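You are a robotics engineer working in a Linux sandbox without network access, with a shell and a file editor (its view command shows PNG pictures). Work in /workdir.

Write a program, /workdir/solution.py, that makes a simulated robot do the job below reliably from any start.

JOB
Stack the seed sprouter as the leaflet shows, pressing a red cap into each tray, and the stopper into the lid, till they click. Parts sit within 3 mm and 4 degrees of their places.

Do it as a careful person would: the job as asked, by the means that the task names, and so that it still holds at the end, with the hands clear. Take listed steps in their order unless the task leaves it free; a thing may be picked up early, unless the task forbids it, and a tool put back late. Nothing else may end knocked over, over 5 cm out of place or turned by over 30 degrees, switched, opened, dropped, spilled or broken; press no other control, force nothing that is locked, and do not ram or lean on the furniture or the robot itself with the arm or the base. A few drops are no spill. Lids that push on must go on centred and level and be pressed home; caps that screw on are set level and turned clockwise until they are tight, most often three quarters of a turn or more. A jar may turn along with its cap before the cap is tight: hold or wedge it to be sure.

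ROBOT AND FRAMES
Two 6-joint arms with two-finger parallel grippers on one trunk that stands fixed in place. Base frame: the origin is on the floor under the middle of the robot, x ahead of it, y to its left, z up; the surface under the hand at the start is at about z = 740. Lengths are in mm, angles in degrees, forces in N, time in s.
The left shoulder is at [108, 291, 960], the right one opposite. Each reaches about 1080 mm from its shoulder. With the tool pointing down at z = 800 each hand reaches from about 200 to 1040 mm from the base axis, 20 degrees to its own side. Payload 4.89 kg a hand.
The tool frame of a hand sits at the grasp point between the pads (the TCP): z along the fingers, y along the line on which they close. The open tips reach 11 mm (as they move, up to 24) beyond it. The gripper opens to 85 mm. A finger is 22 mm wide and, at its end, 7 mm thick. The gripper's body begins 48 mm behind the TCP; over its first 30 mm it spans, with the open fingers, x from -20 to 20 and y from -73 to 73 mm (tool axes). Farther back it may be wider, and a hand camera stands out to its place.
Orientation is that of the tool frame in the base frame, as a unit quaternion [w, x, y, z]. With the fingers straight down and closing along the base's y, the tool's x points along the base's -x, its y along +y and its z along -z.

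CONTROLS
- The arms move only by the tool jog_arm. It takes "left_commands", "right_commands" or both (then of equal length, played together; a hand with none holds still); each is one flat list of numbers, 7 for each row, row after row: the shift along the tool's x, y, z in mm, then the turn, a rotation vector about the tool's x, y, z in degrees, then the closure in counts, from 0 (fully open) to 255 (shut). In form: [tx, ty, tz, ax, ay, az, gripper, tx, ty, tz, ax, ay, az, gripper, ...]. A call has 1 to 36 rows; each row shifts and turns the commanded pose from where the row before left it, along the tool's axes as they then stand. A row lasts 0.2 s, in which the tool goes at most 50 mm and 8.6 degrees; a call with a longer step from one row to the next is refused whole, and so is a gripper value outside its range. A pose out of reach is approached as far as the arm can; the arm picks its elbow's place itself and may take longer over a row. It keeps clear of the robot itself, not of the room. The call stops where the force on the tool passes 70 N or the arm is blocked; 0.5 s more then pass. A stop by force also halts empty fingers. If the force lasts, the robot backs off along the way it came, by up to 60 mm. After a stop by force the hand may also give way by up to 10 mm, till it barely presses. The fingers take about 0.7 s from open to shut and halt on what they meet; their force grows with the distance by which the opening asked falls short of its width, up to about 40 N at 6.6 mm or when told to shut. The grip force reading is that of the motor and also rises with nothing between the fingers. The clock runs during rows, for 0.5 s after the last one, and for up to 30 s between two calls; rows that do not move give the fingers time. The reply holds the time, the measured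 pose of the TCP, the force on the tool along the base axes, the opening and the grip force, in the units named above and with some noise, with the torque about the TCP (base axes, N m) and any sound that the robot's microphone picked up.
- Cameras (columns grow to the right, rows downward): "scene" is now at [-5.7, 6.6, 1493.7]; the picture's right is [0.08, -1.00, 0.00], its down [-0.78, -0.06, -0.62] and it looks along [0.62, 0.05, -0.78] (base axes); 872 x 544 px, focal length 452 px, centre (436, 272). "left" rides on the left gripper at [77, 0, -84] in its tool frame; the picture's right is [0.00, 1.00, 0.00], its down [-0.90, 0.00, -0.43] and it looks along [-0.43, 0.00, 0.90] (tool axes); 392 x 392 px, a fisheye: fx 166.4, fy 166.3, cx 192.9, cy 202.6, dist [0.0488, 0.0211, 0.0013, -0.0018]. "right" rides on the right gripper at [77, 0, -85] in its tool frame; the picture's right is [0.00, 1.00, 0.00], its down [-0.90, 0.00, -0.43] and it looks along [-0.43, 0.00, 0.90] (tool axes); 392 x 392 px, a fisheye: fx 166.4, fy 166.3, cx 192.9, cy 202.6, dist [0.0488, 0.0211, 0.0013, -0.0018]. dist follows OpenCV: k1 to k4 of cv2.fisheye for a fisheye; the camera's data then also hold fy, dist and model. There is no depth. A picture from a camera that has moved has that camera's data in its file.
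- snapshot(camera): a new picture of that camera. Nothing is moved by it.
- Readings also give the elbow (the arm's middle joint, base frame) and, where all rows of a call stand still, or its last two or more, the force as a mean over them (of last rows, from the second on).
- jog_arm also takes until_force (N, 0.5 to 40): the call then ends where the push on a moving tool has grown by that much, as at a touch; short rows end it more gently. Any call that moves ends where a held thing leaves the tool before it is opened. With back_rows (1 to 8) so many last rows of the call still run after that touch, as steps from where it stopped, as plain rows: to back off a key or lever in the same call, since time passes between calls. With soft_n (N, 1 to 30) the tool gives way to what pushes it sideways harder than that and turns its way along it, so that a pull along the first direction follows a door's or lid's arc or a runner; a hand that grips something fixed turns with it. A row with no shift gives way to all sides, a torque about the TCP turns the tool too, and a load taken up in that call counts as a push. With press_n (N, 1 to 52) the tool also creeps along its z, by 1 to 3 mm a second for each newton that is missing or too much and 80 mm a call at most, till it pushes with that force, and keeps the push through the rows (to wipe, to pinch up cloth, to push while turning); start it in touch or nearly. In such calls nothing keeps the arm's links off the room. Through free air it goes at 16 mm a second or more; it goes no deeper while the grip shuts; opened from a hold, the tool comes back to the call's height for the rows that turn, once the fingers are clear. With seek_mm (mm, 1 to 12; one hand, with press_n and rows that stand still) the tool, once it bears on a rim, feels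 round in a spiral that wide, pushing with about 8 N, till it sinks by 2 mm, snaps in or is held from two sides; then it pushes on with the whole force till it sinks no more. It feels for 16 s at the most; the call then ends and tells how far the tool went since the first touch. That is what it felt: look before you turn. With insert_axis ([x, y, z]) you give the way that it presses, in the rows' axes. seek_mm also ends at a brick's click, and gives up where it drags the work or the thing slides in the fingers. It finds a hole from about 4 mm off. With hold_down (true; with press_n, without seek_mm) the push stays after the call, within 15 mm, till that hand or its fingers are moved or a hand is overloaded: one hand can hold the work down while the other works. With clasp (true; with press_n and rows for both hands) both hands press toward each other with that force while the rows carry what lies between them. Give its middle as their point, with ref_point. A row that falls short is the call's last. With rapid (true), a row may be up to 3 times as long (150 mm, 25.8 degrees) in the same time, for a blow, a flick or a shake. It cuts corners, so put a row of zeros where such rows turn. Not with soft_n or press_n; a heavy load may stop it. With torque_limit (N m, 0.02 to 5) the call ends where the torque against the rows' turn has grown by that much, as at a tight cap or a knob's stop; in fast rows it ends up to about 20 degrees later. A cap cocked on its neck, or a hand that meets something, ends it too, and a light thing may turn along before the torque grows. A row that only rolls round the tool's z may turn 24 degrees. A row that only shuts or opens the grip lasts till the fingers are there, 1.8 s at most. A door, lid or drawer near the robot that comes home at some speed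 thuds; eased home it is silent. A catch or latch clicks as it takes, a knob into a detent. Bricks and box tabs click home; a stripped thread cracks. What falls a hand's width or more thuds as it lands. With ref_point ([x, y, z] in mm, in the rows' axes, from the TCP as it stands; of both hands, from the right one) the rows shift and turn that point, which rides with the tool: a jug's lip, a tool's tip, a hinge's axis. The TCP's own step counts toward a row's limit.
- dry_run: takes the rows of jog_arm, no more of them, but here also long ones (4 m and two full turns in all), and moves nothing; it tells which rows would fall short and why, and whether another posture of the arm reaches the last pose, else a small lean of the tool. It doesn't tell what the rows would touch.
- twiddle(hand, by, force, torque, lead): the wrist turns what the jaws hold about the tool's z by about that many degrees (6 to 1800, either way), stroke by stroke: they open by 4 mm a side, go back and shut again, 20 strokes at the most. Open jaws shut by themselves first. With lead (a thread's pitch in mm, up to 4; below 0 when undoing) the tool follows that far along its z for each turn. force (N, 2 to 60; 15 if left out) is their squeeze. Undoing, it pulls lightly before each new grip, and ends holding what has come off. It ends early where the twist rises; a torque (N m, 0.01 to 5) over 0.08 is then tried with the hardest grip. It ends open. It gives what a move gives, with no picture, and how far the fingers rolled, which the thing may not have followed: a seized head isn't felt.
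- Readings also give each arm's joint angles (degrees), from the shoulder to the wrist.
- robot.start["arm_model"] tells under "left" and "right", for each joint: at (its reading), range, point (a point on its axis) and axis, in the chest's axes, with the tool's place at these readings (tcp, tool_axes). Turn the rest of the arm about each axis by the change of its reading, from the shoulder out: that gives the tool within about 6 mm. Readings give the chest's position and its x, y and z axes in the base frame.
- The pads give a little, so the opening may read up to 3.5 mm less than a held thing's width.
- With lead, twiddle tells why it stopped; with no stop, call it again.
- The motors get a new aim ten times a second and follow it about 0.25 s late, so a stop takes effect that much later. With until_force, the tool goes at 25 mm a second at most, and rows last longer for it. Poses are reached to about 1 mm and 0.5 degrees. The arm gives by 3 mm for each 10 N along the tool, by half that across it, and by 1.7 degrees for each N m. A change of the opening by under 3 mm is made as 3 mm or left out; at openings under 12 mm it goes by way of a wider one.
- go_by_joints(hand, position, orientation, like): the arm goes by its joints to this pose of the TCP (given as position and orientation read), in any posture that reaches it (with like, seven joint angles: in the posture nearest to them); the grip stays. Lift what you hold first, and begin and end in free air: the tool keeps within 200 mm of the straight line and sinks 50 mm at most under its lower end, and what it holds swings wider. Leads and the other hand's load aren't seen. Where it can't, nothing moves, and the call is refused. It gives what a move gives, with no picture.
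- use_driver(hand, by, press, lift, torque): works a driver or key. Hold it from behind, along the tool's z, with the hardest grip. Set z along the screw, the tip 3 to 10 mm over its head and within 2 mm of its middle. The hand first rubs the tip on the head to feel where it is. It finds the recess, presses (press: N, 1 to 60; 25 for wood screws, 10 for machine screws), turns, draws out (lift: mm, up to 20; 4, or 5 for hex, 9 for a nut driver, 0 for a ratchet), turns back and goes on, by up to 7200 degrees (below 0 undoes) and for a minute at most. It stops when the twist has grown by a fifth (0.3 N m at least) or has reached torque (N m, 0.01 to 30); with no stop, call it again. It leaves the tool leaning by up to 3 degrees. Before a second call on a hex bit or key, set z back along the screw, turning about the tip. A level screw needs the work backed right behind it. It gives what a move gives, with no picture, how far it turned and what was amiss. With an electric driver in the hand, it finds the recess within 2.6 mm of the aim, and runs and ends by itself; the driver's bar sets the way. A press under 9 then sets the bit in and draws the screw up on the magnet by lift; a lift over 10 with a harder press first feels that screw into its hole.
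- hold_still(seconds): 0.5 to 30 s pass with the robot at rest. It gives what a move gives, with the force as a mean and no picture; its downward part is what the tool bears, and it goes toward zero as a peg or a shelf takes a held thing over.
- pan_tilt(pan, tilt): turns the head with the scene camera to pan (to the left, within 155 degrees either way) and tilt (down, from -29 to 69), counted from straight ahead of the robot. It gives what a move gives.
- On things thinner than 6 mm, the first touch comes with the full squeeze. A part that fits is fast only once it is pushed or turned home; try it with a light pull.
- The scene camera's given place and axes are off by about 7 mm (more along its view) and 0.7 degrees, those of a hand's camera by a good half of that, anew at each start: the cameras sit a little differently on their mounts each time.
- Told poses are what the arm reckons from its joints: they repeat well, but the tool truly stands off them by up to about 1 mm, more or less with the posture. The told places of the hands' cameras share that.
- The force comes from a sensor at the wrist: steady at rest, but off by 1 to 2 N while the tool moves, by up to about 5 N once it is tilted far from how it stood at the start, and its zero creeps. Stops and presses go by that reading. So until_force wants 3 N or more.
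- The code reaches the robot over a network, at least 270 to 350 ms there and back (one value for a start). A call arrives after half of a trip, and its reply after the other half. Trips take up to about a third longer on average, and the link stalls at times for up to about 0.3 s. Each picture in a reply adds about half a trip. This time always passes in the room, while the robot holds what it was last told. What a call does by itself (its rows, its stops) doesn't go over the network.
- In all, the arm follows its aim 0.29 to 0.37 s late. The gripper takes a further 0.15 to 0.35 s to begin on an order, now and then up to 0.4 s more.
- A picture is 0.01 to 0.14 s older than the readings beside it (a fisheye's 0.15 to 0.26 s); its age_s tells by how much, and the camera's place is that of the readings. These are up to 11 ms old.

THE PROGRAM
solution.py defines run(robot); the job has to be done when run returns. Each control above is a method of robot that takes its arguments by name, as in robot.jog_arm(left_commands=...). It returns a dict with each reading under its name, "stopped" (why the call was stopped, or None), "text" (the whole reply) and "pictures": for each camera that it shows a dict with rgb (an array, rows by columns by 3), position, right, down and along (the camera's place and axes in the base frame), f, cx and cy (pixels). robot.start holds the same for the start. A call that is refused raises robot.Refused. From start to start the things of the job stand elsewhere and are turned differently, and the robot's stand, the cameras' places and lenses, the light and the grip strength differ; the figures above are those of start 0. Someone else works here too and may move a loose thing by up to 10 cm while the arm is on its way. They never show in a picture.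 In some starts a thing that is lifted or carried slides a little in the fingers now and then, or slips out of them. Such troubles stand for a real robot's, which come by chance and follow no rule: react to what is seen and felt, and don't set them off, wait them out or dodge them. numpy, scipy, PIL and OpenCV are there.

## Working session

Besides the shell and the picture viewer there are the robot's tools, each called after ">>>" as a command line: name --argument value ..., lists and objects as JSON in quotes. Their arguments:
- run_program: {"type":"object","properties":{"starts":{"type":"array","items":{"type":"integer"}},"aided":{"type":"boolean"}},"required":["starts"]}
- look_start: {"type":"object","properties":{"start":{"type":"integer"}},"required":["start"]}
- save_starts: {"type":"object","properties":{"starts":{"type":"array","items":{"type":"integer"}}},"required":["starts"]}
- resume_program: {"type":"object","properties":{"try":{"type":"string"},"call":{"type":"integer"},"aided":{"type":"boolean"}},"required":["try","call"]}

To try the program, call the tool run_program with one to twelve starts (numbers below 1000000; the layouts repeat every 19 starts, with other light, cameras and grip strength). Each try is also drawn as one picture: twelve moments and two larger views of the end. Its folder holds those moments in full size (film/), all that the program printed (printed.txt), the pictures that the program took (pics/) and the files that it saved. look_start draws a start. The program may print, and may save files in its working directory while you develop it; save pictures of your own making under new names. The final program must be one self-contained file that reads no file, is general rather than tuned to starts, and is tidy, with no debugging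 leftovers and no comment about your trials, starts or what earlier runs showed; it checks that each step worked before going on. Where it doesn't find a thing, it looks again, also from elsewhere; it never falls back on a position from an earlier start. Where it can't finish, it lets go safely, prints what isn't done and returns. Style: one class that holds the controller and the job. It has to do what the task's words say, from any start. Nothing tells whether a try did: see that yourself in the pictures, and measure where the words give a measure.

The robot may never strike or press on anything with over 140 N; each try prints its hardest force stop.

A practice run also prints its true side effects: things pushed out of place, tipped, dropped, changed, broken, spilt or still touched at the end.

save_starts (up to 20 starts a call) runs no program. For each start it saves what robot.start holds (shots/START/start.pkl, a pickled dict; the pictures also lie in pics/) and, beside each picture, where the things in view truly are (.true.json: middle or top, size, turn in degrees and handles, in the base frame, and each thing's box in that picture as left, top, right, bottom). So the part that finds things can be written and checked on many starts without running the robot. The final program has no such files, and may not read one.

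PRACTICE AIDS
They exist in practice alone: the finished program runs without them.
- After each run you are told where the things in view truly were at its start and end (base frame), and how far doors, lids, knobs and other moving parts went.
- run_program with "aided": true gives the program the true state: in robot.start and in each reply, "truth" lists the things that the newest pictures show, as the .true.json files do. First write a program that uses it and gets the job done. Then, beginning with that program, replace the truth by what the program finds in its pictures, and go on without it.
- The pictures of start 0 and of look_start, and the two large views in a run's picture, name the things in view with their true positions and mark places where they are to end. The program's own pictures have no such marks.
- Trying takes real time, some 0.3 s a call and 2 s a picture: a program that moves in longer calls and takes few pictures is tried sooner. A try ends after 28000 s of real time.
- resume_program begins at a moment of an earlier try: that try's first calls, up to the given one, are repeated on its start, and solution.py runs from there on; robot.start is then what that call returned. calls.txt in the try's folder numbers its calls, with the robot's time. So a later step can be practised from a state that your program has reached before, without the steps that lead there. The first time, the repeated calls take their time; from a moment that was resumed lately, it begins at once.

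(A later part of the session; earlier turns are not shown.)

```bash
cd /workdir; wc -l dev/*.py; sed -n 1,330p dev/sol.py
```

```text
    53 dev/base.py
    33 dev/base2.py
    24 dev/base3.py
     3 dev/data.py
    34 dev/drop.py
    26 dev/e1.py
    48 dev/e2.py
    66 dev/e3.py
    31 dev/e4.py
    31 dev/e5.py
   119 dev/e6.py
    13 dev/e7.py
    17 dev/e8.py
     7 dev/ed.py
    23 dev/geo.py
    17 dev/o1.py
    21 dev/off.py
    18 dev/sheet.py
   958 dev/sol.py
   894 dev/sol_v1.py
   892 dev/sol_v2.py
   924 dev/sol_v3.py
    18 dev/sum.py
    65 dev/trace.py
  4335 total
"""Stacks the seed sprouter: on the bowl three trays, each with its cap, then the lid with its stopper."""
from itertools import product
from types import SimpleNamespace as Item

import cv2
import numpy as np
from scipy.optimize import least_squares
from scipy.spatial.transform import Rotation

TABLE = 740.0
UP = np.array([0.0, 0.0, 1.0])
PARK = {'left': (560, 380, 1120), 'right': (560, -280, 1120)}
ARM_BASE = {'left': (60, 420, 960), 'right': (60, -420, 960)}
CAMERA = np.array([77.0, 0.0, -84.0])
TIPS = 24.3
SHUT = 255
YAWS = range(-90, 91, 10)
LEANS = (0, -15, 15, -30, 30)

# The order that the leaflet shows.
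STEPS = ('green tray', 'cap', 'orange tray', 'cap', 'yellow tray', 'cap', 'lid', 'stopper')

# Every part is round. Heights count from its underside.
#   rings: (radius, height) of its outline       solids: (inner radius, outer radius, top) as an obstacle
#   inside: its solids for a hand that reaches into it
#   floor: where a stray part lies on it         rise, socket: where the next large or small part sits
#   grip: height of the TCP when it is taken     rim: the TCP's distance from its axis
#   opening: closure before the grasp            widths: openings that mean it is held
#   entry: how far it sinks into its seat        rests: tilts in which it can lie
TRAY = dict(small=False, radius=61, height=36, rings=((56, 1), (61, 9), (61, 36)),
            solids=((-99, 61, 36),), inside=((58, 130, 36), (-99, 61, 11), (-99, 4, 22)), floor=11, rise=29, socket=11,
            grip=40, rim=58.7, opening=170, widths=(1.8, 9), entry=7)
KINDS = {
    'bowl': Item(colour='white', small=False, radius=61, height=42, rings=((61, 0), (61, 42)),
                 solids=((-99, 61, 42),), floor=3, rise=35),
    'green tray': Item(colour='green', **TRAY),
    'orange tray': Item(colour='orange', **TRAY),
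    'yellow tray': Item(colour='yellow', **TRAY),
    'lid': Item(colour='white', small=False, radius=60, height=27, rings=((60, 9), (60.5, 10), (18, 27)),
                solids=((-99, 61, 10), (-99, 18, 27)), floor=10, socket=19,
                grip=38, rim=0, opening=80, widths=(32, 39), entry=7),
    'cap': Item(colour='red', small=True, radius=7.8, height=17, rings=((7.8, 0), (7.8, 17)),
                solids=((-99, 10, 17),), grip=30, waist=8.5, opening=150, widths=(12, 19), entry=11,
                rests=(0, 90, 180)),
    'stopper': Item(colour='blue', small=True, radius=13.5, height=21, rings=((7.5, 0), (13.5, 8), (13.5, 21)),
                    solids=((-99, 15, 24),), grip=35, waist=14.5, opening=110, widths=(18, 30), entry=8,
                    rests=(0, 53, 90, 180)),
}
DETENT = 1.2

# Hue, its spread and the least saturation of each colour.
HUES = {'red': (355, 16, 0.22), 'orange': (23, 12, 0.35), 'yellow': (49, 13, 0.3),
        'green': (115, 35, 0.2), 'blue': (214, 18, 0.4)}

# How far a fit may shift (mm) and turn (degrees) a part along and about x, y and z.
FLAT = (30, 30, 0, 0, 0, 0)
LEVEL = (30, 30, 10, 0, 0, 0)
ASKEW = (30, 30, 30, 15, 15, 0)


class Sprouter:
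    """Finds the parts, stacks them with whichever hand is nearer and checks every step."""

    def __init__(self, robot):
        self.robot = robot
        self.state = dict(robot.start)
        self.hand = 'left'
        self.closure = {hand: 0 for hand in PARK}
        self.mount = {camera: np.zeros(6) for camera in ('scene', *PARK)}
        self.load = None
        self.clicks = 0
        self.loose = []
        self.walls = []
        self.stack = []
        self.centre = None
        self.bowl_axis = {}
        self.todo = list(STEPS)
        self.corrections = 5
        self.doubts = []

    # ------------------------------------------------------------------ geometry

    @staticmethod
    def down(yaw=0.0, lean=0.0):
        """Tool axes with the fingers down, turned by yaw and leaning about the closing line."""
        return Rotation.from_euler('ZY', [yaw, 180 + lean], degrees=True).as_matrix()

    @staticmethod
    def frame(axis):
        side = np.cross(axis, [0, 1, 0] if abs(axis[1]) < 0.9 else [1, 0, 0])
        side /= np.linalg.norm(side)
        return np.array([side, np.cross(axis, side), axis]).T

    @staticmethod
    def apart(a, b):
        return float(np.hypot(a[0] - b[0], a[1] - b[1]))

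    @staticmethod
    def tilt(part):
        return float(np.degrees(np.arccos(np.clip(part.axis[2], -1, 1))))

    def circles(self, part, rings, count):
        turn = np.linspace(0, 2 * np.pi, count, endpoint=False)
        local = np.concatenate([np.c_[r * np.cos(turn), r * np.sin(turn), np.full(count, h)] for r, h in rings])
        return part.base + local @ self.frame(part.axis).T

    def shell(self, part, count=24):
        return self.circles(part, KINDS[part.kind].rings, count)

    def middle(self, part):
        return part.base + part.axis * KINDS[part.kind].height / 2

    def underside(self, part):
        return self.shell(part)[:, 2].min() if KINDS[part.kind].small else part.base[2]

    def resting(self, kind, place, floor, axis=UP):
        """A part with its middle over a place and its lowest point on a floor."""
        part = Item(kind=kind, base=np.array([*place[:2], 0.0]) - axis * KINDS[kind].height / 2, axis=axis)
        part.base[2] += floor - self.underside(part)
        return part

    def top(self):
        """The uppermost large part of the stack, where it ought to be."""
        return self.resting(self.stack[-1], self.centre, TABLE + sum(KINDS[kind].rise for kind in self.stack[:-1]))

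    def roof(self):
        return self.top().base[2] + KINDS[self.stack[-1]].height if self.stack else TABLE + KINDS['bowl'].height

    def hand_points(self, width):
        """The outline of the hand in the tool frame."""
        half = width / 2
        fingers = ((11, half, TIPS), (11, half + 7, TIPS), (11, half + 14, 18), (14, half + 20, -3),
                   (16, half + 27, -24), (16, min(half + 48, 70), -50), (20, 73, -63), (20, 73, -80))
        points = [(side_x * x, side_y * y, z) for x, y, z in fingers for side_x in (-1, 0, 1) for side_y in (-1, 1)]
        points += product((-20, 20), (-35, 0, 35), (-45, -75))
        points += product((-54, 62, 98), (-22, 0, 22), (-75, -110))
        points += [(46 * np.cos(a), 46 * np.sin(a), z) for a in np.arange(12) * np.pi / 6 for z in (-86, -160, -230)]
        return np.array(points, float)

    def body(self):
        """The outline of the working hand and its load in the tool frame."""
        if self.load:
            return np.vstack([self.hand_points(self.width()), self.shell(self.load)])
        return self.hand_points(85 - self.closure[self.hand] / 3)

    def placed(self):
        """Every part whose place is known, the stack counting as its top."""
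        return self.loose + ([self.top()] if self.stack else [])

    def obstacles(self, target=None):
        """Rows of x, y, inner radius, outer radius, top and how much the side recedes with height."""
        rows = [(0, 0, -99, 9999, TABLE, 0), *self.walls]
        for part in self.placed():
            entered = target and 'tray' in part.kind and self.apart(self.middle(target), part.base) < 58
            rows += [(*self.middle(part)[:2], inner, outer, self.underside(part) + top, 0)
                     for inner, outer, top in (KINDS[part.kind].inside if entered else KINDS[part.kind].solids)]
        return np.array(rows, float)

    @staticmethod
    def clearance(points, obstacles):
        """Room round some points. Heights are known well, so a gap above a thing counts for more."""
        x, y, inner, outer, top, recedes = obstacles.T[..., None]
        distance = np.hypot(points[:, 0] - x, points[:, 1] - y)
        beside = np.maximum(inner - distance, distance - outer) + recedes * (points[:, 2] - TABLE)
        above = points[:, 2] - top
        return float(np.maximum(beside, np.where(above > 0, 10, 1) * above).min())

    def in_sight(self, part, position, axes, obstacles):
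        """From 1 for a clear line of sight from the hand's camera to a part, down to 0 and less for a blocked one."""
        foot = np.append(self.middle(part)[:2], self.underside(part) + 7)
        room = self.clearance(np.linspace(foot, position + axes @ CAMERA, 40), obstacles)
        return min(room / (KINDS[part.kind].radius + 6), 1)

    def slack(self, position, axes):
        """How much farther upper arm and forearm could stretch than they have to for a pose."""
        wrist = position - 242 * axes[:, 2] - ARM_BASE[self.hand]
        out = np.hypot(*wrist[:2])
        lean = np.arctan2(axes[:2, 2] @ wrist[:2] / out, -axes[2, 2])
        return 808 - np.hypot(np.sqrt(out ** 2 - 133 ** 2) - 100 * np.cos(lean), wrist[2] - 100 * np.sin(lean))

    # ------------------------------------------------------------------ motion

    def call(self, control, **arguments):
        reply = getattr(self.robot, control)(**arguments)
        self.state.update(reply)
        self.clicks += any(sound in str(reply.get('heard')) for sound in ('snap', 'click'))
        return reply

    def pose(self):
        w, x, y, z = self.state[self.hand + '_orientation']
        return np.array(self.state[self.hand + '_position'], float), Rotation.from_quat([x, y, z, w]).as_matrix()

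    def width(self):
        return self.state[self.hand + '_gripper_width']

    def force(self):
        return np.array(self.state[self.hand + '_force'], float)

    def jog(self, rows, **options):
        """Play rows and return why they were stopped; a lost load or a hard stop ends the attempt."""
        commands = [float(value) for row in rows for value in (*row, self.closure[self.hand])]
        stopped = self.call('jog_arm', **{self.hand + '_commands': commands}, **options)['stopped'] or ''
        if self.load and self.width() < KINDS[self.load.kind].widths[0]:
            kind, self.load = self.load.kind, None
            raise RuntimeError(f'the {kind} slipped out of the fingers')
        if 'its limit' in stopped or 'blocked' in stopped:
            raise RuntimeError(stopped)
        return stopped

    def way(self, position, axes, step):
        """Evenly spaced poses from the present one to another. The wrist never turns round the back."""
        start, start_axes = self.pose()
        first, last = (Rotation.from_matrix(end @ self.down().T).as_rotvec(degrees=True) for end in (start_axes, axes))
        count = int(max(np.linalg.norm(position - start) / step, np.linalg.norm(last - first) / 8)) + 1
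        return [(start + share * (position - start),
                 Rotation.from_rotvec(first + share * (last - first), degrees=True).as_matrix() @ self.down())
                for share in np.linspace(0, 1, count + 1)]

    def move(self, position, axes, within=3.0):
        """Go straight to a pose, or as near to it as the arm reaches."""
        position = np.array(position, float)
        while self.slack(position, axes) < 0:
            position[:2] += 0.002 * (ARM_BASE[self.hand] - position)[:2]
        for _ in range(4):
            way = self.way(position, axes, 25 if self.load else 45)
            rows = [[*((end - start) @ before), *Rotation.from_matrix(before.T @ after).as_rotvec(degrees=True)]
                    for (start, before), (end, after) in zip(way, way[1:])]
            self.jog(rows[:35] + [np.zeros(6)])
            miss = self.pose()[0] - position
            if np.hypot(*miss[:2]) < within and abs(miss[2]) < within + 1 and len(rows) <= 35:
                return
        if np.linalg.norm(miss) > 5:
            raise RuntimeError(f'the {self.hand} hand does not reach {position.round()}')

    def shift(self, vector, count, **options):
        return self.jog([[*(np.array(vector) / count @ self.pose()[1]), 0, 0, 0]] * count, **options)

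    def touch(self, depth, force=4):
        """Sink slowly by some depth at most and tell whether something was met."""
        return 'changed by' in self.shift(-depth * UP, min(int(depth) + 1, 36), until_force=force)

    def grip(self, *closures):
        for closure in closures:
            self.closure[self.hand] = closure
            self.jog([np.zeros(6)])

    def free_level(self, poses, level):
        """The lowest height from a level up at which the hand is clear in all of these poses."""
        points = np.vstack([[*position[:2], 0] + self.body() @ axes.T for position, axes in poses])
        obstacles = self.obstacles()
        while level < 1040 and self.clearance(points + (level - 10) * UP, obstacles) < 15:
            level += 10
        return level

    def over_all(self, axes):
        """The height of the TCP at which hand and load pass over the stack."""
        return self.roof() + 22 - (self.body() @ axes.T)[:, 2].min()

    def travel(self, position, axes, within=3.0):
        """Go up as far as needed, across, and down to a pose."""
        start, start_axes = self.pose()
        position = np.array(position, float)
        level = min(start[2], position[2])
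        if self.apart(start, position) > 110:
            level = max(level, self.over_all(start_axes), self.over_all(axes))
        level = self.free_level(self.way(position, axes, 20), level)
        if start[2] < level - 3:
            self.move([*start[:2], level], start_axes)
        if position[2] < level - 3:
            self.move([*position[:2], level], axes)
        self.move(position, axes, within)

    def park(self):
        if np.linalg.norm(self.pose()[0] - PARK[self.hand]) > 10:
            self.travel(PARK[self.hand], self.down(), within=5)

    def use(self, hand):
        if hand != self.hand:
            self.park()
            self.hand = hand

    # ------------------------------------------------------------------ seeing

    def look(self, camera=None):
        """A new picture, balanced on the grey of the table."""
        camera = camera or self.hand
        raw = self.call('snapshot', camera=camera)['pictures'][camera]
        rgb = raw['rgb'].astype(np.float32)
        high, low = rgb.max(2), rgb.min(2)
        table = rgb[(high > 40) & (high < 130) & (high - low < 0.3 * high)]
        grey = np.median(table, axis=0) if len(table) else np.full(3, 80, np.float32)
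        rgb *= 1 + (grey.mean() / grey - 1) * np.clip((255 - low[..., None]) / 80, 0, 1)
        picture = Item(camera=camera, raw=raw, position=np.array(raw['position'], float), hand=None, tints={},
                       hue=cv2.cvtColor(rgb, cv2.COLOR_RGB2HSV)[..., 0], high=rgb.max(2), low=rgb.min(2),
                       grey=float(grey.mean()))
        if camera != 'scene':
            # Reckoned from the hand's own pose, what the camera sees agrees with where the fingers go.
            position, axes = self.pose()
            picture.position, picture.hand = position + axes @ CAMERA, (position, axes, self.width(), self.load)
        return picture

    @staticmethod
    def tint(picture, colour):
        """How strongly each pixel shows a colour, and a soft mask of it."""
        if colour not in picture.tints:
            chroma = picture.high - picture.low
            if colour == 'white':
                strength = np.maximum(picture.low - np.maximum(chroma - 20, 0), 0)
                needed = 1.2 * picture.grey + 40
            else:
                hue, spread, least = HUES[colour]
                off = np.abs((picture.hue - hue + 180) % 360 - 180)
                strength = chroma * np.clip((spread - off) / 6 + 0.5, 0, 1)
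                needed = least * (picture.high + 20)
            picture.tints[colour] = strength, np.clip(2 * strength / needed - 1.5, 0, 1)
        return picture.tints[colour]

    def eye(self, picture):
        """The camera's place and axes, corrected for how it sits on its mount."""
        mount = self.mount[picture.camera]
        axes = np.array([picture.raw[key] for key in ('right', 'down', 'along')], float).T
        return (picture.position + axes @ mount[:3],
                axes @ Rotation.from_rotvec(mount[3:], degrees=True).as_matrix())

    def project(self, picture, points):
        position, axes = self.eye(picture)
        local, raw = (points - position) @ axes, picture.raw
        radius = np.hypot(local[..., 0], local[..., 1]) + 1e-9
        angle = np.minimum(np.arctan2(radius, local[..., 2]), 1.55)
        if raw.get('model') == 'fisheye':
```

```bash
cd /workdir; sed -n 330,660p dev/sol.py
```

```text
        if raw.get('model') == 'fisheye':
            spread = angle * np.polyval([*raw['dist'][::-1], 1], angle ** 2)
        else:
            spread = np.tan(angle)
        focal = [raw['f'], raw.get('fy', raw['f'])]
        return local[..., :2] * (spread / radius)[..., None] * focal + [raw['cx'], raw['cy']]

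    @staticmethod
    def sample(image, pixels):
        pixels = pixels.astype(np.float32)
        return cv2.remap(image.astype(np.float32), pixels[..., 0], pixels[..., 1], cv2.INTER_LINEAR)

    def visible(self, picture, points, kind):
        """Which points lie in the picture, hidden neither by the hand nor by another part in it."""
        pixels = self.project(picture, points)
        size = np.array(picture.hue.shape[::-1])
        seen = ((pixels > 4) & (pixels < size - 5)).all(1)
        if picture.hand is None:
            return seen
        position, axes, width, load = picture.hand
        eye = self.eye(picture)[0]
        length = np.linalg.norm(points - eye, axis=1, keepdims=True)
        steps = np.minimum(np.arange(40, 220, 3.0)[:, None, None], length - 3)
        x, y, z = np.moveaxis((eye + steps * (points - eye) / length - position) @ axes, -1, 0)
        outside, tips = np.abs(y) - width / 2, np.interp(width, [28, 42, 64, 85], [26, 24, 20, 13])
        hidden = (np.abs(x) < 13) & (z < tips) & (outside > -0.5) & (outside < 12 + 0.6 * (tips - z))
        hidden |= (np.abs(x) < 25) & ((z < -42) | (z < -20) & (outside > -8))
        if load and load.kind != kind:
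            middle, shape = self.middle(load), KINDS[load.kind]
            hidden |= ((np.hypot(x - middle[0], y - middle[1]) < shape.radius + 3)
                       & (np.abs(z - middle[2]) < shape.height / 2 + 5))
        return seen & ~hidden.any(0) & (np.linalg.norm(pixels - size / 2, axis=1) < size[1] / 2)

    def outline(self, picture, part):
        """The visible points of a part's silhouette, their pixels and the outward normals there."""
        points = self.shell(part, 96)
        rays = points - self.eye(picture)[0]
        local = rays @ self.frame(rays.mean(0) / np.linalg.norm(rays.mean(0)))
        flat = 1000 * local[:, :2] / local[:, 2:]
        hull = cv2.convexHull(flat.astype(np.float32), returnPoints=False).ravel()
        hull = np.append(hull, hull[0])
        run = np.append(0, np.cumsum(np.linalg.norm(np.diff(flat[hull], axis=0), axis=1)))
        evenly = np.linspace(0, run[-1], 72, endpoint=False)
        points = np.array([np.interp(evenly, run, column) for column in points[hull].T]).T
        pixels = self.project(picture, points)
        normals = (np.roll(pixels, -1, 0) - np.roll(pixels, 1, 0))[:, ::-1] * [1, -1]
        normals *= np.sign(np.sum(normals * (pixels - pixels.mean(0))))
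        normals /= np.linalg.norm(normals, axis=1, keepdims=True) + 1e-9
        seen = self.visible(picture, points, part.kind)
        return points[seen], pixels[seen], normals[seen]

    def edges(self, picture, part, reach):
        """Where the part's colour really ends, within some pixels of its expected silhouette."""
        points, pixels, normals = self.outline(picture, part)
        found = np.zeros(len(points), bool)
        if len(points):
            steps = np.arange(-reach - 2, reach + 2.01, 0.25)
            lines = pixels[:, None] + steps[:, None] * normals[:, None]
            strength, mask = (self.sample(image, lines) for image in self.tint(picture, KINDS[part.kind].colour))
            if 'tray' in part.kind:
                # A brightly lit rim loses its hue.
                glare = self.sample(picture.high, lines) - 1.2 * picture.grey
                strength, mask = 0.5 * strength + np.maximum(glare, 0), np.maximum(mask, glare / 100)
            between = steps[1:] - 0.125
            ends = (mask[:, :-1] >= 0.5) & (mask[:, 1:] < 0.5) & (np.abs(between) <= reach)
            outermost = between[::-1][np.argmax(ends[:, ::-1], axis=1)]
            fall = np.maximum(-np.diff(strength, axis=1), 0) ** 2 + 1e-9
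            fall *= np.abs(between - outermost[:, None] + 0.3) < 1.8
            pixels = pixels + (fall @ between / fall.sum(1))[:, None] * normals
            found = ends.any(1)
        return Item(picture=picture, offsets=points[found] - self.middle(part), pixels=pixels[found],
                    normals=normals[found], seen=len(points))

    def fit(self, pictures, part, play, reaches=(8, 4, 2.5), mount_play=(0,) * 6, guides=None):
        """Move a part, and if asked the camera on its mount, till its silhouette fits the pictures.

        The result's match is the share of the silhouette that lies on an edge. Guides tell where
        to look for the edges at first in each picture.
        """
        camera, mount = pictures[0].camera, self.mount[pictures[0].camera]
        start, fitted = self.middle(part), Item(kind=part.kind, base=part.base, axis=part.axis)
        scale = np.array([*play, *mount_play, 0.5], float)
        free, change = scale > 0, np.zeros(13)

        def apply(values):
            change[free] = values * scale[free]
            self.mount[camera] = mount + change[6:12]
            turn = Rotation.from_rotvec(change[3:6], degrees=True).as_matrix()
            fitted.axis = turn @ part.axis
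            fitted.base = start + change[:3] - fitted.axis * KINDS[part.kind].height / 2
            return turn

        def misses(values):
            turn = apply(values) @ turned.T
            return np.concatenate([
                np.sum((view.pixels - self.project(view.picture, self.middle(fitted) + view.offsets @ turn.T))
                       * view.normals, axis=1) for view in views]) - change[12]

        def cost(values):
            miss = misses(values) * 6 / reach
            return np.append(np.sign(miss) * np.sqrt(np.log1p(miss ** 2)), 0.5 * values)

        best = np.zeros(free.sum())
        for reach in reaches:
            turned = apply(best)
            views = [self.edges(picture, guide, reach)
                     for picture, guide in zip(pictures, guides or [fitted] * len(pictures))]
            best, guides = least_squares(cost, best, max_nfev=15, x_scale='jac').x, None
        seen = max(sum(view.seen for view in views), 25 * len(pictures))
        fitted.match = float(np.exp(-(misses(best) / 0.8) ** 2).sum() / seen)
        return fitted

    def plane(self, picture, height, near, within, cell):
        """A grid on a level plane, round a place or over the whole table, and its pixels."""
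        low, high = ((230, -620), (1100, 750)) if near is None else (near[:2] - within, near[:2] + within)
        x, y = np.meshgrid(*(np.arange(a, b, cell) for a, b in zip(low, high)), indexing='ij')
        points = np.stack([x, y, np.full_like(x, height)], axis=-1)
        return points, self.project(picture, points)

    def spots(self, picture, kind, floor, near=None, within=0):
        """Patches of a part's colour and size on a floor, best first."""
        shape = KINDS[kind]
        cell, radius = (2.0 if shape.small else 4.0), shape.radius
        height = floor + (10 if kind == 'lid' else 0.6 * shape.height)
        points, pixels = self.plane(picture, height, near, within + radius + 30, cell)
        mask = self.sample(self.tint(picture, shape.colour)[1], pixels)
        busy = self.sample((picture.high > 1.2 * picture.grey + 50)
                           | (picture.high - picture.low > 0.35 * (picture.high + 20)), pixels)

        def mean(image, inner, outer):
            span = np.arange(-int(outer / cell) - 1, int(outer / cell) + 2) * cell
            distance = np.hypot(span[:, None], span)
            kernel = np.clip(np.minimum(outer - distance, distance - inner) / cell + 0.5, 0, 1)
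            return cv2.filter2D(image, -1, (kernel / kernel.sum()).astype(np.float32), borderType=cv2.BORDER_CONSTANT)

        score = mean(mask, -cell, radius + 2) - mean(mask, radius + 8, radius + 22)
        crowd = mean(busy, radius + 10, radius + 28)
        if near is not None:
            score[np.linalg.norm(points[..., :2] - near[:2], axis=-1) > within] = 0
        count, labels = cv2.connectedComponents((score > 0.35).astype(np.uint8))
        found = []
        for label in range(1, count):
            peak = (labels == label) & (score > score[labels == label].max() - 0.1)
            found.append(self.resting(kind, points[peak].mean(0), floor))
            found[-1].score, found[-1].crowd = score[peak].max(), crowd[peak].mean()
        return sorted(found, key=lambda spot: spot.crowd - spot.score)[:20 if shape.small else 5]

    def shade(self, picture, part, inner, outer):
        """The brightness of the darkest bit of one ring (radius, height) against that of another."""
        dark, light = (self.sample(picture.high, self.project(picture, self.circles(part, rings, 12))[None])
                       for rings in ([(share * inner[0], inner[1]) for share in (0.4, 1)], [outer]))
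        return float(np.percentile(dark, 15) / (np.median(light) + 1))

    def large_sightings(self, picture, kind, near, within, floors):
        """The large part of a kind if a picture shows it, on the table or on other parts."""
        for floor in floors:
            parts = [self.fit([picture], spot, FLAT if floor == TABLE else ASKEW)
                     for spot in self.spots(picture, kind, floor, near, within) if spot.crowd < 0.5]
            parts = [part for part in parts if part.match > 0.55 and TABLE - 15 < part.base[2] < self.roof() + 30]
            if KINDS[kind].colour == 'white':
                # Only the lid has a dark bore.
                parts = [part for part in parts
                         if (self.shade(picture, part, (5, 27), (25, 10)) < 0.62) == (kind == 'lid')]
            if parts:
                return [max(parts, key=lambda part: part.match)]
        return []

    def small_sightings(self, picture, kind, near, within, beds):
        """The small parts of a kind that a picture shows, on the table or lying on one of the beds."""
        parts = [spot for spot in self.spots(picture, kind, TABLE, near, within) if spot.score - 0.7 * spot.crowd > 0.45
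                 and all(self.apart(spot.base, wall) > wall[3] for wall in self.walls)]
        for bed in beds:
            spots = self.spots(picture, kind, bed.base[2] + KINDS[bed.kind].floor, bed.base, 62)
            parts += [spot for spot in spots if spot.score > 0.55 and spot.crowd > 0.4
                      and self.apart(spot.base, bed.base) < 55]
        return parts

    def refind(self, picture, part, within, play=FLAT, reaches=(8, 4, 2.5)):
        """The best fit of a part where it was last seen or near there, in the same posture."""
        floor = self.underside(part)
        spots = self.spots(picture, part.kind, floor, self.middle(part), within)[:3]
        guesses = [part] + [self.resting(part.kind, spot.base, floor, part.axis) for spot in spots]
        return max((self.fit([picture], guess, play, reaches) for guess in guesses), key=lambda fitted: fitted.match)

    def notice(self, picture, near=None, within=0, sought=None):
        """Note the loose parts that a picture shows; the kind that is sought may also lie on top of others."""
        for kind in [kind for kind in KINDS if kind in self.todo or not self.stack]:
            if KINDS[kind].small:
                beds = [part for part in self.placed() if kind == sought and not KINDS[part.kind].small]
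                parts = self.small_sightings(picture, kind, near, within, beds)
            else:
                floors = TABLE + np.array([0, 10, 50, 90] if kind == sought else [0])
                parts = self.large_sightings(picture, kind, near, within, floors)
            parts = [part for part in parts if min(self.apart(part.base, base) for base in ARM_BASE.values()) < 1060]
            same = 25 if KINDS[kind].small else np.inf
            self.loose = parts + [old for old in self.loose if old.kind != kind
                                  or all(self.apart(old.base, part.base) > same for part in parts)]

    def find_leaflet(self, picture):
        """Take the white area that is far wider than any part for a wall that leans back."""
        points, pixels = self.plane(picture, TABLE, None, 0, 6.0)
        white = (self.sample(self.tint(picture, 'white')[1], pixels) > 0.5) & (points[..., 0] > 700)
        count, labels, boxes, _ = cv2.connectedComponentsWithStats(white.astype(np.uint8))
        wide = np.isin(labels, [i for i in range(1, count) if boxes[i, cv2.CC_STAT_WIDTH] * 6 > 300])
        foot = [points[np.argmax(wide[:, i]), i] for i in range(0, wide.shape[1], 4) if wide[:, i].any()]
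        self.walls = [(x + back, y, -99, 30, TABLE + 270, 0.25) for x, y, _ in foot for back in range(25, 300, 45)]

    def known(self, kind):
        return [part for part in self.loose if part.kind == kind]

    def missing(self, kind):
        return len(self.known(kind)) < max(self.todo.count(kind), 1)

    def search(self, kind):
        """Look with the head, then with the hands from one place after another, till none of a kind is missing."""
        views = [(hand, (x, side * y, 1030)) for y in (80, 330) for x in (720, 480)
                 for hand, side in (('left', 1), ('right', -1))]
        self.park()
        self.notice(self.look('scene'), sought=kind)
        for hand, position in sorted(views, key=lambda view: view[0] != self.hand):
            if not self.missing(kind):
                return
            self.use(hand)
            self.closure[hand] = 0
            self.travel(position, self.down())
            self.notice(self.look(), np.array(position, float), 450, sought=kind)

    def recall(self, kind):
        """The part of a kind to go for: one that lies on another first, else the nearest to the stack."""
        if self.missing(kind):
            self.search(kind)
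        parts = self.known(kind)
        if not parts:
            raise RuntimeError(f'no {kind} is to be seen')
        if len(parts) > 1:
            parts.sort(key=lambda part: (self.underside(part) < TABLE + 5, self.apart(part.base, self.centre)))
        return parts[0]

    def forget(self, part):
        self.loose = [other for other in self.loose
                      if other.kind != part.kind or self.apart(self.middle(other), self.middle(part)) > 12]

    def view(self, place, level, axes):
        """A picture with the TCP over a place, as low as there is room for from a level up."""
        self.travel([*place[:2], self.free_level([(place, axes)], level)], axes)
        return self.look()

    def inspect(self, part, count=1):
        """Pictures of a part from sides well apart from which nothing hides it."""
        place, obstacles = self.middle(part), self.obstacles(part)
        level = self.underside(part) + (80 if KINDS[part.kind].small else 110)
        merit, pictures = {}, []
        for yaw in YAWS:
            height = self.free_level([(place, self.down(yaw))], level)
            sight = self.in_sight(part, np.append(place[:2], height), self.down(yaw), obstacles)
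            merit[yaw] = 30 * sight - 0.1 * (height - level) - 0.05 * abs(yaw)
        for _ in range(count):
            chosen = max(merit, key=merit.get)
            pictures.append(self.view(place, level, self.down(chosen)))
            merit = {yaw: value - 0.4 * max(60 - abs(yaw - chosen), 0) for yaw, value in merit.items()}
        return pictures

    def examine(self, guess):
        """Find from three sides how a part lies that does not simply stand on the table."""
        shape, place, floor = KINDS[guess.kind], self.middle(guess), self.underside(guess)
        pictures = self.inspect(guess, 3)
        if not shape.small:
            return self.fit(pictures, guess, ASKEW, reaches=(14, 8, 4, 2.5))
        axes = [Rotation.from_euler('yz', [tilt, turn], degrees=True).apply(UP)
                for tilt in shape.rests for turn in (range(0, 360, 45) if tilt % 180 else [0])]
        part = max((self.fit(pictures, self.resting(guess.kind, place, floor, axis), (10, 10, 5, 0, 0, 30))
                    for axis in axes), key=lambda fitted: fitted.match)
        if part.kind == 'cap' and self.closed_end(pictures, part) < 0:
            part.base, part.axis = part.base + shape.height * part.axis, -part.axis
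        return part

    def closed_end(self, pictures, cap):
        """Above zero if the pictures show the cap's top closed and its underside hollow."""
        vote = 0.0
        for picture, (side, height) in product(pictures, ((1, KINDS['cap'].height), (-1, 0))):
            sight = self.eye(picture)[0] - self.middle(cap)
            facing = side * cap.axis @ sight / np.linalg.norm(sight)
            if facing > 0.25:
                vote += side * facing * (self.shade(picture, cap, (2.5, height), (6, height)) - 0.75)
        return vote

    def stands(self, picture, part):
        """Whether a part plainly stands upright on the table."""
        shape = KINDS[part.kind]
        if self.tilt(part) > 1 or part.base[2] > TABLE + 1:
            return False
        if not shape.small:
            return part.match > 0.6
        face = [(share * shape.radius, shape.height) for share in (0.55, 0.7)]
        return part.match > 0.75 and self.shade(picture, part, *face) > 0.75

    def sight_stack(self, axes, aside=(0, 0, 0)):
        """Look straight down on the stack and note where its top is."""
        for extra in (0, 0, 80, 0):
            place = self.top().base - axes @ (CAMERA + aside)
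            picture = self.view(place, self.over_all(axes) + extra, axes)
            seen = self.refind(picture, self.top(), 150)
            if seen.match > 0.5:
                moved, self.centre = self.apart(seen.base, self.centre), seen.base[:2]
                if moved < 12 and not extra:
                    return picture
        raise RuntimeError('the stack is not where it was')

    def calibrate(self):
        """Find how the hand's camera sits on its mount from views of the bowl, and the bowl's axis."""
        self.mount[self.hand] = np.zeros(6)
        pictures, guides = [], []
        for yaw, height, aside in ((0, 190, 77), (-90, 90, 77), (0, 90, 77), (90, 90, 77), (0, 90, 30)):
            axes = self.down(yaw)
            pictures.append(self.view(self.top().base - aside * axes[:, 0], TABLE + height, axes))
            guides.append(self.refind(pictures[-1], self.top(), 100, LEVEL, (14, 6, 2.5)))
            if guides[0].match < 0.5:
                raise RuntimeError('the bowl is not where it was')
            self.centre = guides[0].base[:2]
        bowl = self.fit(pictures, self.top(), FLAT, (8, 8, 4, 2.5), (5, 5, 8, 1, 1, 1), guides)
        if bowl.match < 0.7:
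            self.mount[self.hand] = np.zeros(6)
            raise RuntimeError(f'the {self.hand} camera does not make out the bowl')
        self.centre = self.bowl_axis[self.hand] = bowl.base[:2]

    # ------------------------------------------------------------------ taking and setting down

    def grasps(self, part):
        """Ways to take a part: a cost, the pose, and the lean of the hand when it sets the part down."""
        shape = KINDS[part.kind]
        if shape.small:
```

```bash
cd /workdir; sed -n 660,1000p dev/sol.py
```

```text
        if shape.small:
            yield from self.small_grasps(part)
            return
        level = Rotation.align_vectors([part.axis], [UP])[0].as_matrix()
        for yaw, lean, side in product(YAWS, LEANS, (-1, 1)):
            axes = level @ self.down(yaw, lean)
            height = shape.grip - TIPS + 11 * abs(np.sin(np.radians(lean)))
            position = part.base + height * part.axis + side * shape.rim * axes[:, 1] - TIPS * axes[:, 2]
            yield 0.04 * abs(yaw) + 0.3 * abs(lean) + 0.02 * self.apart(position, self.centre), position, axes, lean

    def small_grasps(self, part):
        """As grasps. One that has fallen over is taken so that the hand can turn it up, if there is room."""
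        shape = KINDS[part.kind]
        upright, lying = self.tilt(part) < 20, 20 < self.tilt(part) < 160
        heading = np.degrees(np.arctan2(part.axis[1], part.axis[0]))
        waist = part.base + shape.waist * part.axis
        for yaw in [yaw for yaw in heading + 90 * np.arange(-3, 4) if abs(yaw) < 100] if lying else YAWS:
            along = part.axis @ self.down(yaw)
            turn = np.clip(np.degrees(np.arctan2(along[0], -along[2])), -90, 90)
            ways = [(10 * (not upright) + 0.2 * abs(lean) + 0.4 * abs(offset), lean, lean, offset)
                    for lean, offset in product(LEANS, (0, -5, 5))]
            if not upright and abs(along[1]) < 0.2:
                # Lean against the turn by half of it, so that the hand stays off the table on both sides.
                deeper = max(shape.radius - 9, 0)
                ways += [(0, -way / 2, way / 2, -np.sign(way) * deeper) for way in ([turn] if lying else [90, -90])]
            for cost, lean, last_lean, offset in ways:
                gap = (shape.grip - TIPS if upright else 1.7) + 11 * abs(np.sin(np.radians(lean)))
                tips = np.array([*waist[:2], self.underside(part) + gap]) + offset * self.down(yaw)[:, 0]
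                axes = self.down(yaw, lean)
                yield cost + 0.03 * abs(yaw), tips - TIPS * axes[:, 2], axes, last_lean

    def choose_grasp(self, part):
        """The plainest grasp that leaves room round the hand, lies well within reach and keeps the part in sight."""
        body, obstacles, rated = self.body(), self.obstacles(part), []
        for cost, position, axes, lean in self.grasps(part):
            room = self.clearance(position + body @ axes.T, obstacles)
            slack = self.slack(position + 35 * UP, axes)
            if room > 0.5 and slack > 0:
                sight = max(self.in_sight(part, position + 35 * UP, axes, obstacles), 0)
                rated.append((cost - min(room, 15) - 0.3 * min(slack, 30) - 4 * sight, position, axes, lean))
        if not rated:
            raise RuntimeError(f'there is no room to take the {part.kind}')
        return min(rated, key=lambda way: way[0])[1:]

    def locate(self, kind):
        """Bring the hand that has less far to reach over a part and find how it lies."""
        guess = self.recall(kind)
        place = self.middle(guess)
        self.use(min(ARM_BASE, key=lambda hand: max(self.apart(ARM_BASE[hand], end) for end in (place, self.centre))))
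        self.closure[self.hand] = KINDS[kind].opening
        self.forget(guess)
        picture, = self.inspect(guess)
        self.notice(picture, place, 220, sought=kind)
        near = [part for part in self.known(kind) if self.apart(part.base, place) < 35]
        if not near and self.known(kind) and not KINDS[kind].small:
            raise RuntimeError(f'the {kind} has moved')
        if not near and not self.spots(picture, kind, self.underside(guess), place, 35):
            raise RuntimeError(f'the {kind} is not where it was')
        part = min(near, key=lambda part: self.apart(part.base, place), default=guess)
        self.forget(part)
        part = self.refind(picture, part, 12 if near else 35)
        if not self.stands(picture, part):
            part = self.examine(part)
        if part.match < 0.45:
            raise RuntimeError(f'it is not clear how the {kind} lies')
        return part

    def pick(self, part):
        """Take a part after a last look at it; returns the hand's lean for setting it down."""
        shape = KINDS[part.kind]
        position, axes, lean = self.choose_grasp(part)
        self.travel(position + 35 * UP, axes)
        if self.in_sight(part, *self.pose(), self.obstacles(part)) > 0.6:
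            seen = self.refind(self.look(), part, 12)
            if seen.match < 0.4 or self.apart(seen.base, part.base) > 5:
                raise RuntimeError(f'the {part.kind} has moved')
            position, part = position + seen.base - part.base, seen
        self.move(position + 30 * UP, axes, within=0.6)
        if self.touch(self.pose()[0][2] - position[2], force=8) and self.pose()[0][2] > position[2] + 3:
            raise RuntimeError(f'the fingers met something above the {part.kind}')
        self.grip(SHUT)
        if not shape.widths[0] < self.width() < shape.widths[1]:
            raise RuntimeError(f'the fingers missed the {part.kind}')
        # The fingers centre what they close on, and turn a tray square to them.
        miss = self.pose()[0] - position
        left = miss * UP if 'tray' in part.kind else miss - miss @ axes[:, 1] * axes[:, 1]
        self.load = Item(kind=part.kind, base=(part.base - position - left) @ axes, axis=part.axis @ axes)
        self.move([*position[:2], max(self.over_all(axes), position[2] + 25)], axes)
        return lean

    def release(self):
        """Open, by small steps on a tray's wall so as not to flick it, and rise straight up."""
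        kind, self.load = self.load.kind, None
        self.grip(*((232, 216, 200) if 'tray' in kind else ()), KINDS[kind].opening)
        position, axes = self.pose()
        self.move(position + 35 * UP, axes)

    def set_aside(self, lean):
        """Set the load down on a free stretch of the table that both hands reach."""
        position, axes, obstacles = self.pose()[0], self.down(0, lean), self.obstacles()[1:]

        def merit(place):
            room = self.clearance(np.array([[*place, TABLE]]), obstacles)
            farthest = max(self.apart(place, base) for base in ARM_BASE.values())
            return min(room, 130) - 0.1 * self.apart(place, position) - 0.3 * max(farthest - 800, 0)

        places = [self.centre + offset for offset in product(range(-210, 151, 20), range(-330, 331, 20))]
        place = max((place for place in places if place[0] > 360 and 380 < self.apart(place, ARM_BASE[self.hand]) < 760),
                    key=merit)
        part = self.resting(self.load.kind, place, TABLE, axes @ self.load.axis)
        self.travel(part.base - axes @ self.load.base + 18 * UP, axes)
        self.touch(30)
        self.release()
        self.loose.insert(0, self.resting(part.kind, place, TABLE))

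    # ------------------------------------------------------------------ the job

    def offset(self):
        """How far the stack's top is off the bowl's axis. More than its play means that all of it has moved."""
        moved = self.centre - self.bowl_axis[self.hand]
        if np.linalg.norm(moved) > 5:
            self.bowl_axis = {hand: axis + moved for hand, axis in self.bowl_axis.items()}
        return self.centre - self.bowl_axis[self.hand]

    def facing(self, lean=0.0):
        """The hand's axes for work on the stack, turned no more than reach and room call for."""
        def room(yaw, sighting):
            axes = self.down(yaw, lean)
            over = CAMERA if sighting else self.load.base if self.load else TIPS * UP
            position = np.append(self.centre - (axes @ over)[:2], self.over_all(axes))
            return min(self.slack(position, axes), self.clearance(position + self.body() @ axes.T, self.obstacles()), 30)

        yaw = max(YAWS, key=lambda yaw: 3 * room(yaw, False) + room(yaw, True) - 0.2 * abs(yaw))
        if room(yaw, False) < 0:
            raise RuntimeError(f'the {self.hand} hand does not reach the stack')
        return self.down(yaw, lean)

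    def check_load(self, picture):
        """Allow for the load having slid in the fingers."""
        position, axes = self.pose()
        held = Item(kind=self.load.kind, base=position + axes @ self.load.base, axis=axes @ self.load.axis)
        small = KINDS[held.kind].small
        seen = self.fit([picture], held, (0, 0, 6, 0, 0, 0) if small else (3, 3, 6, 0, 0, 0))
        slide = seen.base - held.base
        if seen.match > 0.35:
            slide[:2] *= np.linalg.norm(slide[:2]) > 3
            slide[2] *= slide[2] < -2
            self.load.base = self.load.base + slide @ axes

    def put_in(self, axes):
        """Lower the load into its seat on the stack, bring a large one onto the bowl's axis and let go."""
        shape, below = KINDS[self.load.kind], KINDS[self.stack[-1]]
        for aside in ((0, 0, 0), (0, 0, 0), (2, 0, 0), (-2, 0, 0), (0, 2, 0), (0, -2, 0)):
            self.check_load(self.sight_stack(axes))
            seat = np.append(self.centre, self.top().base[2] + (below.socket + DETENT if shape.small else below.rise))
            position = seat - axes @ (self.load.base + aside)
            self.move([*position[:2], self.pose()[0][2]], axes)
            self.move(position + (shape.entry + 10) * UP, axes, within=0.3)
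            # The first touch may only be the chamfer pushing the part below into line.
            for force in (4, 6 if shape.small else 4):
                met = self.touch(self.pose()[0][2] - position[2] + 8, force)
            if met and self.pose()[0][2] < position[2] + 3.5:
                if not shape.small:
                    self.move([*(position[:2] - self.offset()), self.pose()[0][2] + 0.3], axes, within=0.5)
                return self.release()
            self.move([*self.pose()[0][:2], self.over_all(axes)], axes)
        raise RuntimeError(f'the {self.load.kind} does not go into its seat')

    def press(self, kind, axes, clicks):
        """Press a small part home with the shut fingertips, giving way sideways, till it clicks."""
        top = self.top()
        position = top.base + (KINDS[top.kind].socket + DETENT + KINDS[kind].height + TIPS) * UP
        self.closure[self.hand] = 246
        self.travel(position + 25 * UP, axes)
        self.move(position + 12 * UP, axes, within=0.4)
        zero = self.force()
        if self.touch(18) and self.pose()[0][2] < position[2] + 6:
            way = np.zeros(3)
            for _ in range(18):
                force = self.force() - zero
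                if force[2] > (12 if self.clicks > clicks else 54):
                    break
                step = np.append(np.clip(0.15 * force[:2], -0.6, 0.6), -2.5)
                self.shift(step, 2)
                way += step
            self.shift(-way, 4)
        self.move([*self.pose()[0][:2], self.over_all(axes)], axes)

    def press_home(self, kind, axes, clicks):
        """Press till the click is heard; without it, look whether the part is in its seat at all."""
        for _ in range(3):
            self.press(kind, axes, clicks)
            if self.clicks > clicks:
                return
            picture, top = self.sight_stack(axes), self.top()
            seen = self.refind(picture, self.resting(kind, self.centre, top.base[2] + KINDS[top.kind].socket), 6)
            if seen.match < 0.35 or self.apart(seen.base, self.centre) > 4:
                raise RuntimeError(f'the {kind} is not in its seat')
        self.doubts.append(f'no click was heard from the {kind} on the {self.stack[-1]}')

    def check_top(self, axes):
        """See from two sides that the stack's top sits centred, level and fully down; else it is to be laid anew."""
        pictures = [self.sight_stack(axes)]
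        centred = np.linalg.norm(self.offset()) < 2
        for side in (1, -1):
            place = self.top().base - axes @ (CAMERA + [-20, 40 * side, 0])
            pictures.append(self.view(place, self.over_all(axes), axes))
            seen = self.fit(pictures, self.top(), ASKEW)
            level = self.tilt(seen) < 2.5 and seen.base[2] < self.top().base[2] + 5
            if seen.match > 0.6 and level:
                break
        if centred and (level or seen.match < 0.6):
            return
        fault = f'the {seen.kind} does not sit {"centred" if level else "level"}'
        if not self.corrections:
            self.doubts.append(fault)
            return
        self.corrections -= 1
        self.loose.insert(0, self.top() if level else seen)
        self.todo.insert(0, self.stack.pop())
        raise RuntimeError(fault)

    def add(self, kind):
        """One try at the next step. A small part that has fallen over is first stood up."""
        part = self.locate(kind)
        lean = self.pick(part)
        if KINDS[kind].small and self.tilt(part) > 20:
            self.set_aside(lean)
            return
        clicks = self.clicks
        self.put_in(self.facing(lean))
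        if KINDS[kind].small:
            self.press_home(kind, self.facing(), clicks)
        else:
            self.stack.append(kind)
        self.todo.pop(0)
        self.check_top(self.facing())

    def recover(self):
        """Empty the hand, lift it and look round for what has moved or fallen."""
        if self.load:
            self.set_aside(np.degrees(np.arctan2(self.load.axis[0], -self.load.axis[2])).clip(-45, 45))
        if self.todo:
            self.grip(min(self.closure[self.hand], KINDS[self.todo[0]].opening))
        position, axes = self.pose()
        self.move([*position[:2], max(position[2], self.roof() + 130)], axes)
        self.closure[self.hand] = 0
        self.move(self.pose()[0], self.down())
        if self.stack and self.todo:
            self.notice(self.look(), position, 300, sought=self.todo[0])

    def begin(self):
        """Park both hands, survey the table and calibrate both cameras on the bowl."""
        for hand in PARK:
            self.use(hand)
        self.park()
        picture = self.look('scene')
        self.find_leaflet(picture)
        self.notice(picture)
        bowl = self.recall('bowl')
        self.forget(bowl)
        self.stack, self.centre = ['bowl'], bowl.base[:2]
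        try:
            for hand in PARK:
                self.use(hand)
                self.calibrate()
        except RuntimeError:
            self.stack = []
            raise

    def run(self):
        tries = 0
        while self.todo and tries < 12:
            left, tries = len(self.todo), tries + 1
            try:
                if self.stack:
                    self.add(self.todo[0])
                else:
                    self.begin()
            except (RuntimeError, self.robot.Refused) as trouble:
                print('Trying again:', trouble)
                self.safely(self.recover)
            if len(self.todo) < left:
                tries = 0
        self.safely(self.park)
        for doubt in self.doubts:
            print('Not sure:', doubt)
        print('Not done: ' + ', '.join(self.todo) if self.todo else 'The sprouter is stacked.')

    def safely(self, action):
        for _ in range(2):
            try:
                return action()
            except (RuntimeError, self.robot.Refused) as trouble:
                print('Trouble:', trouble)


def run(robot):
    Sprouter(robot).run()
```

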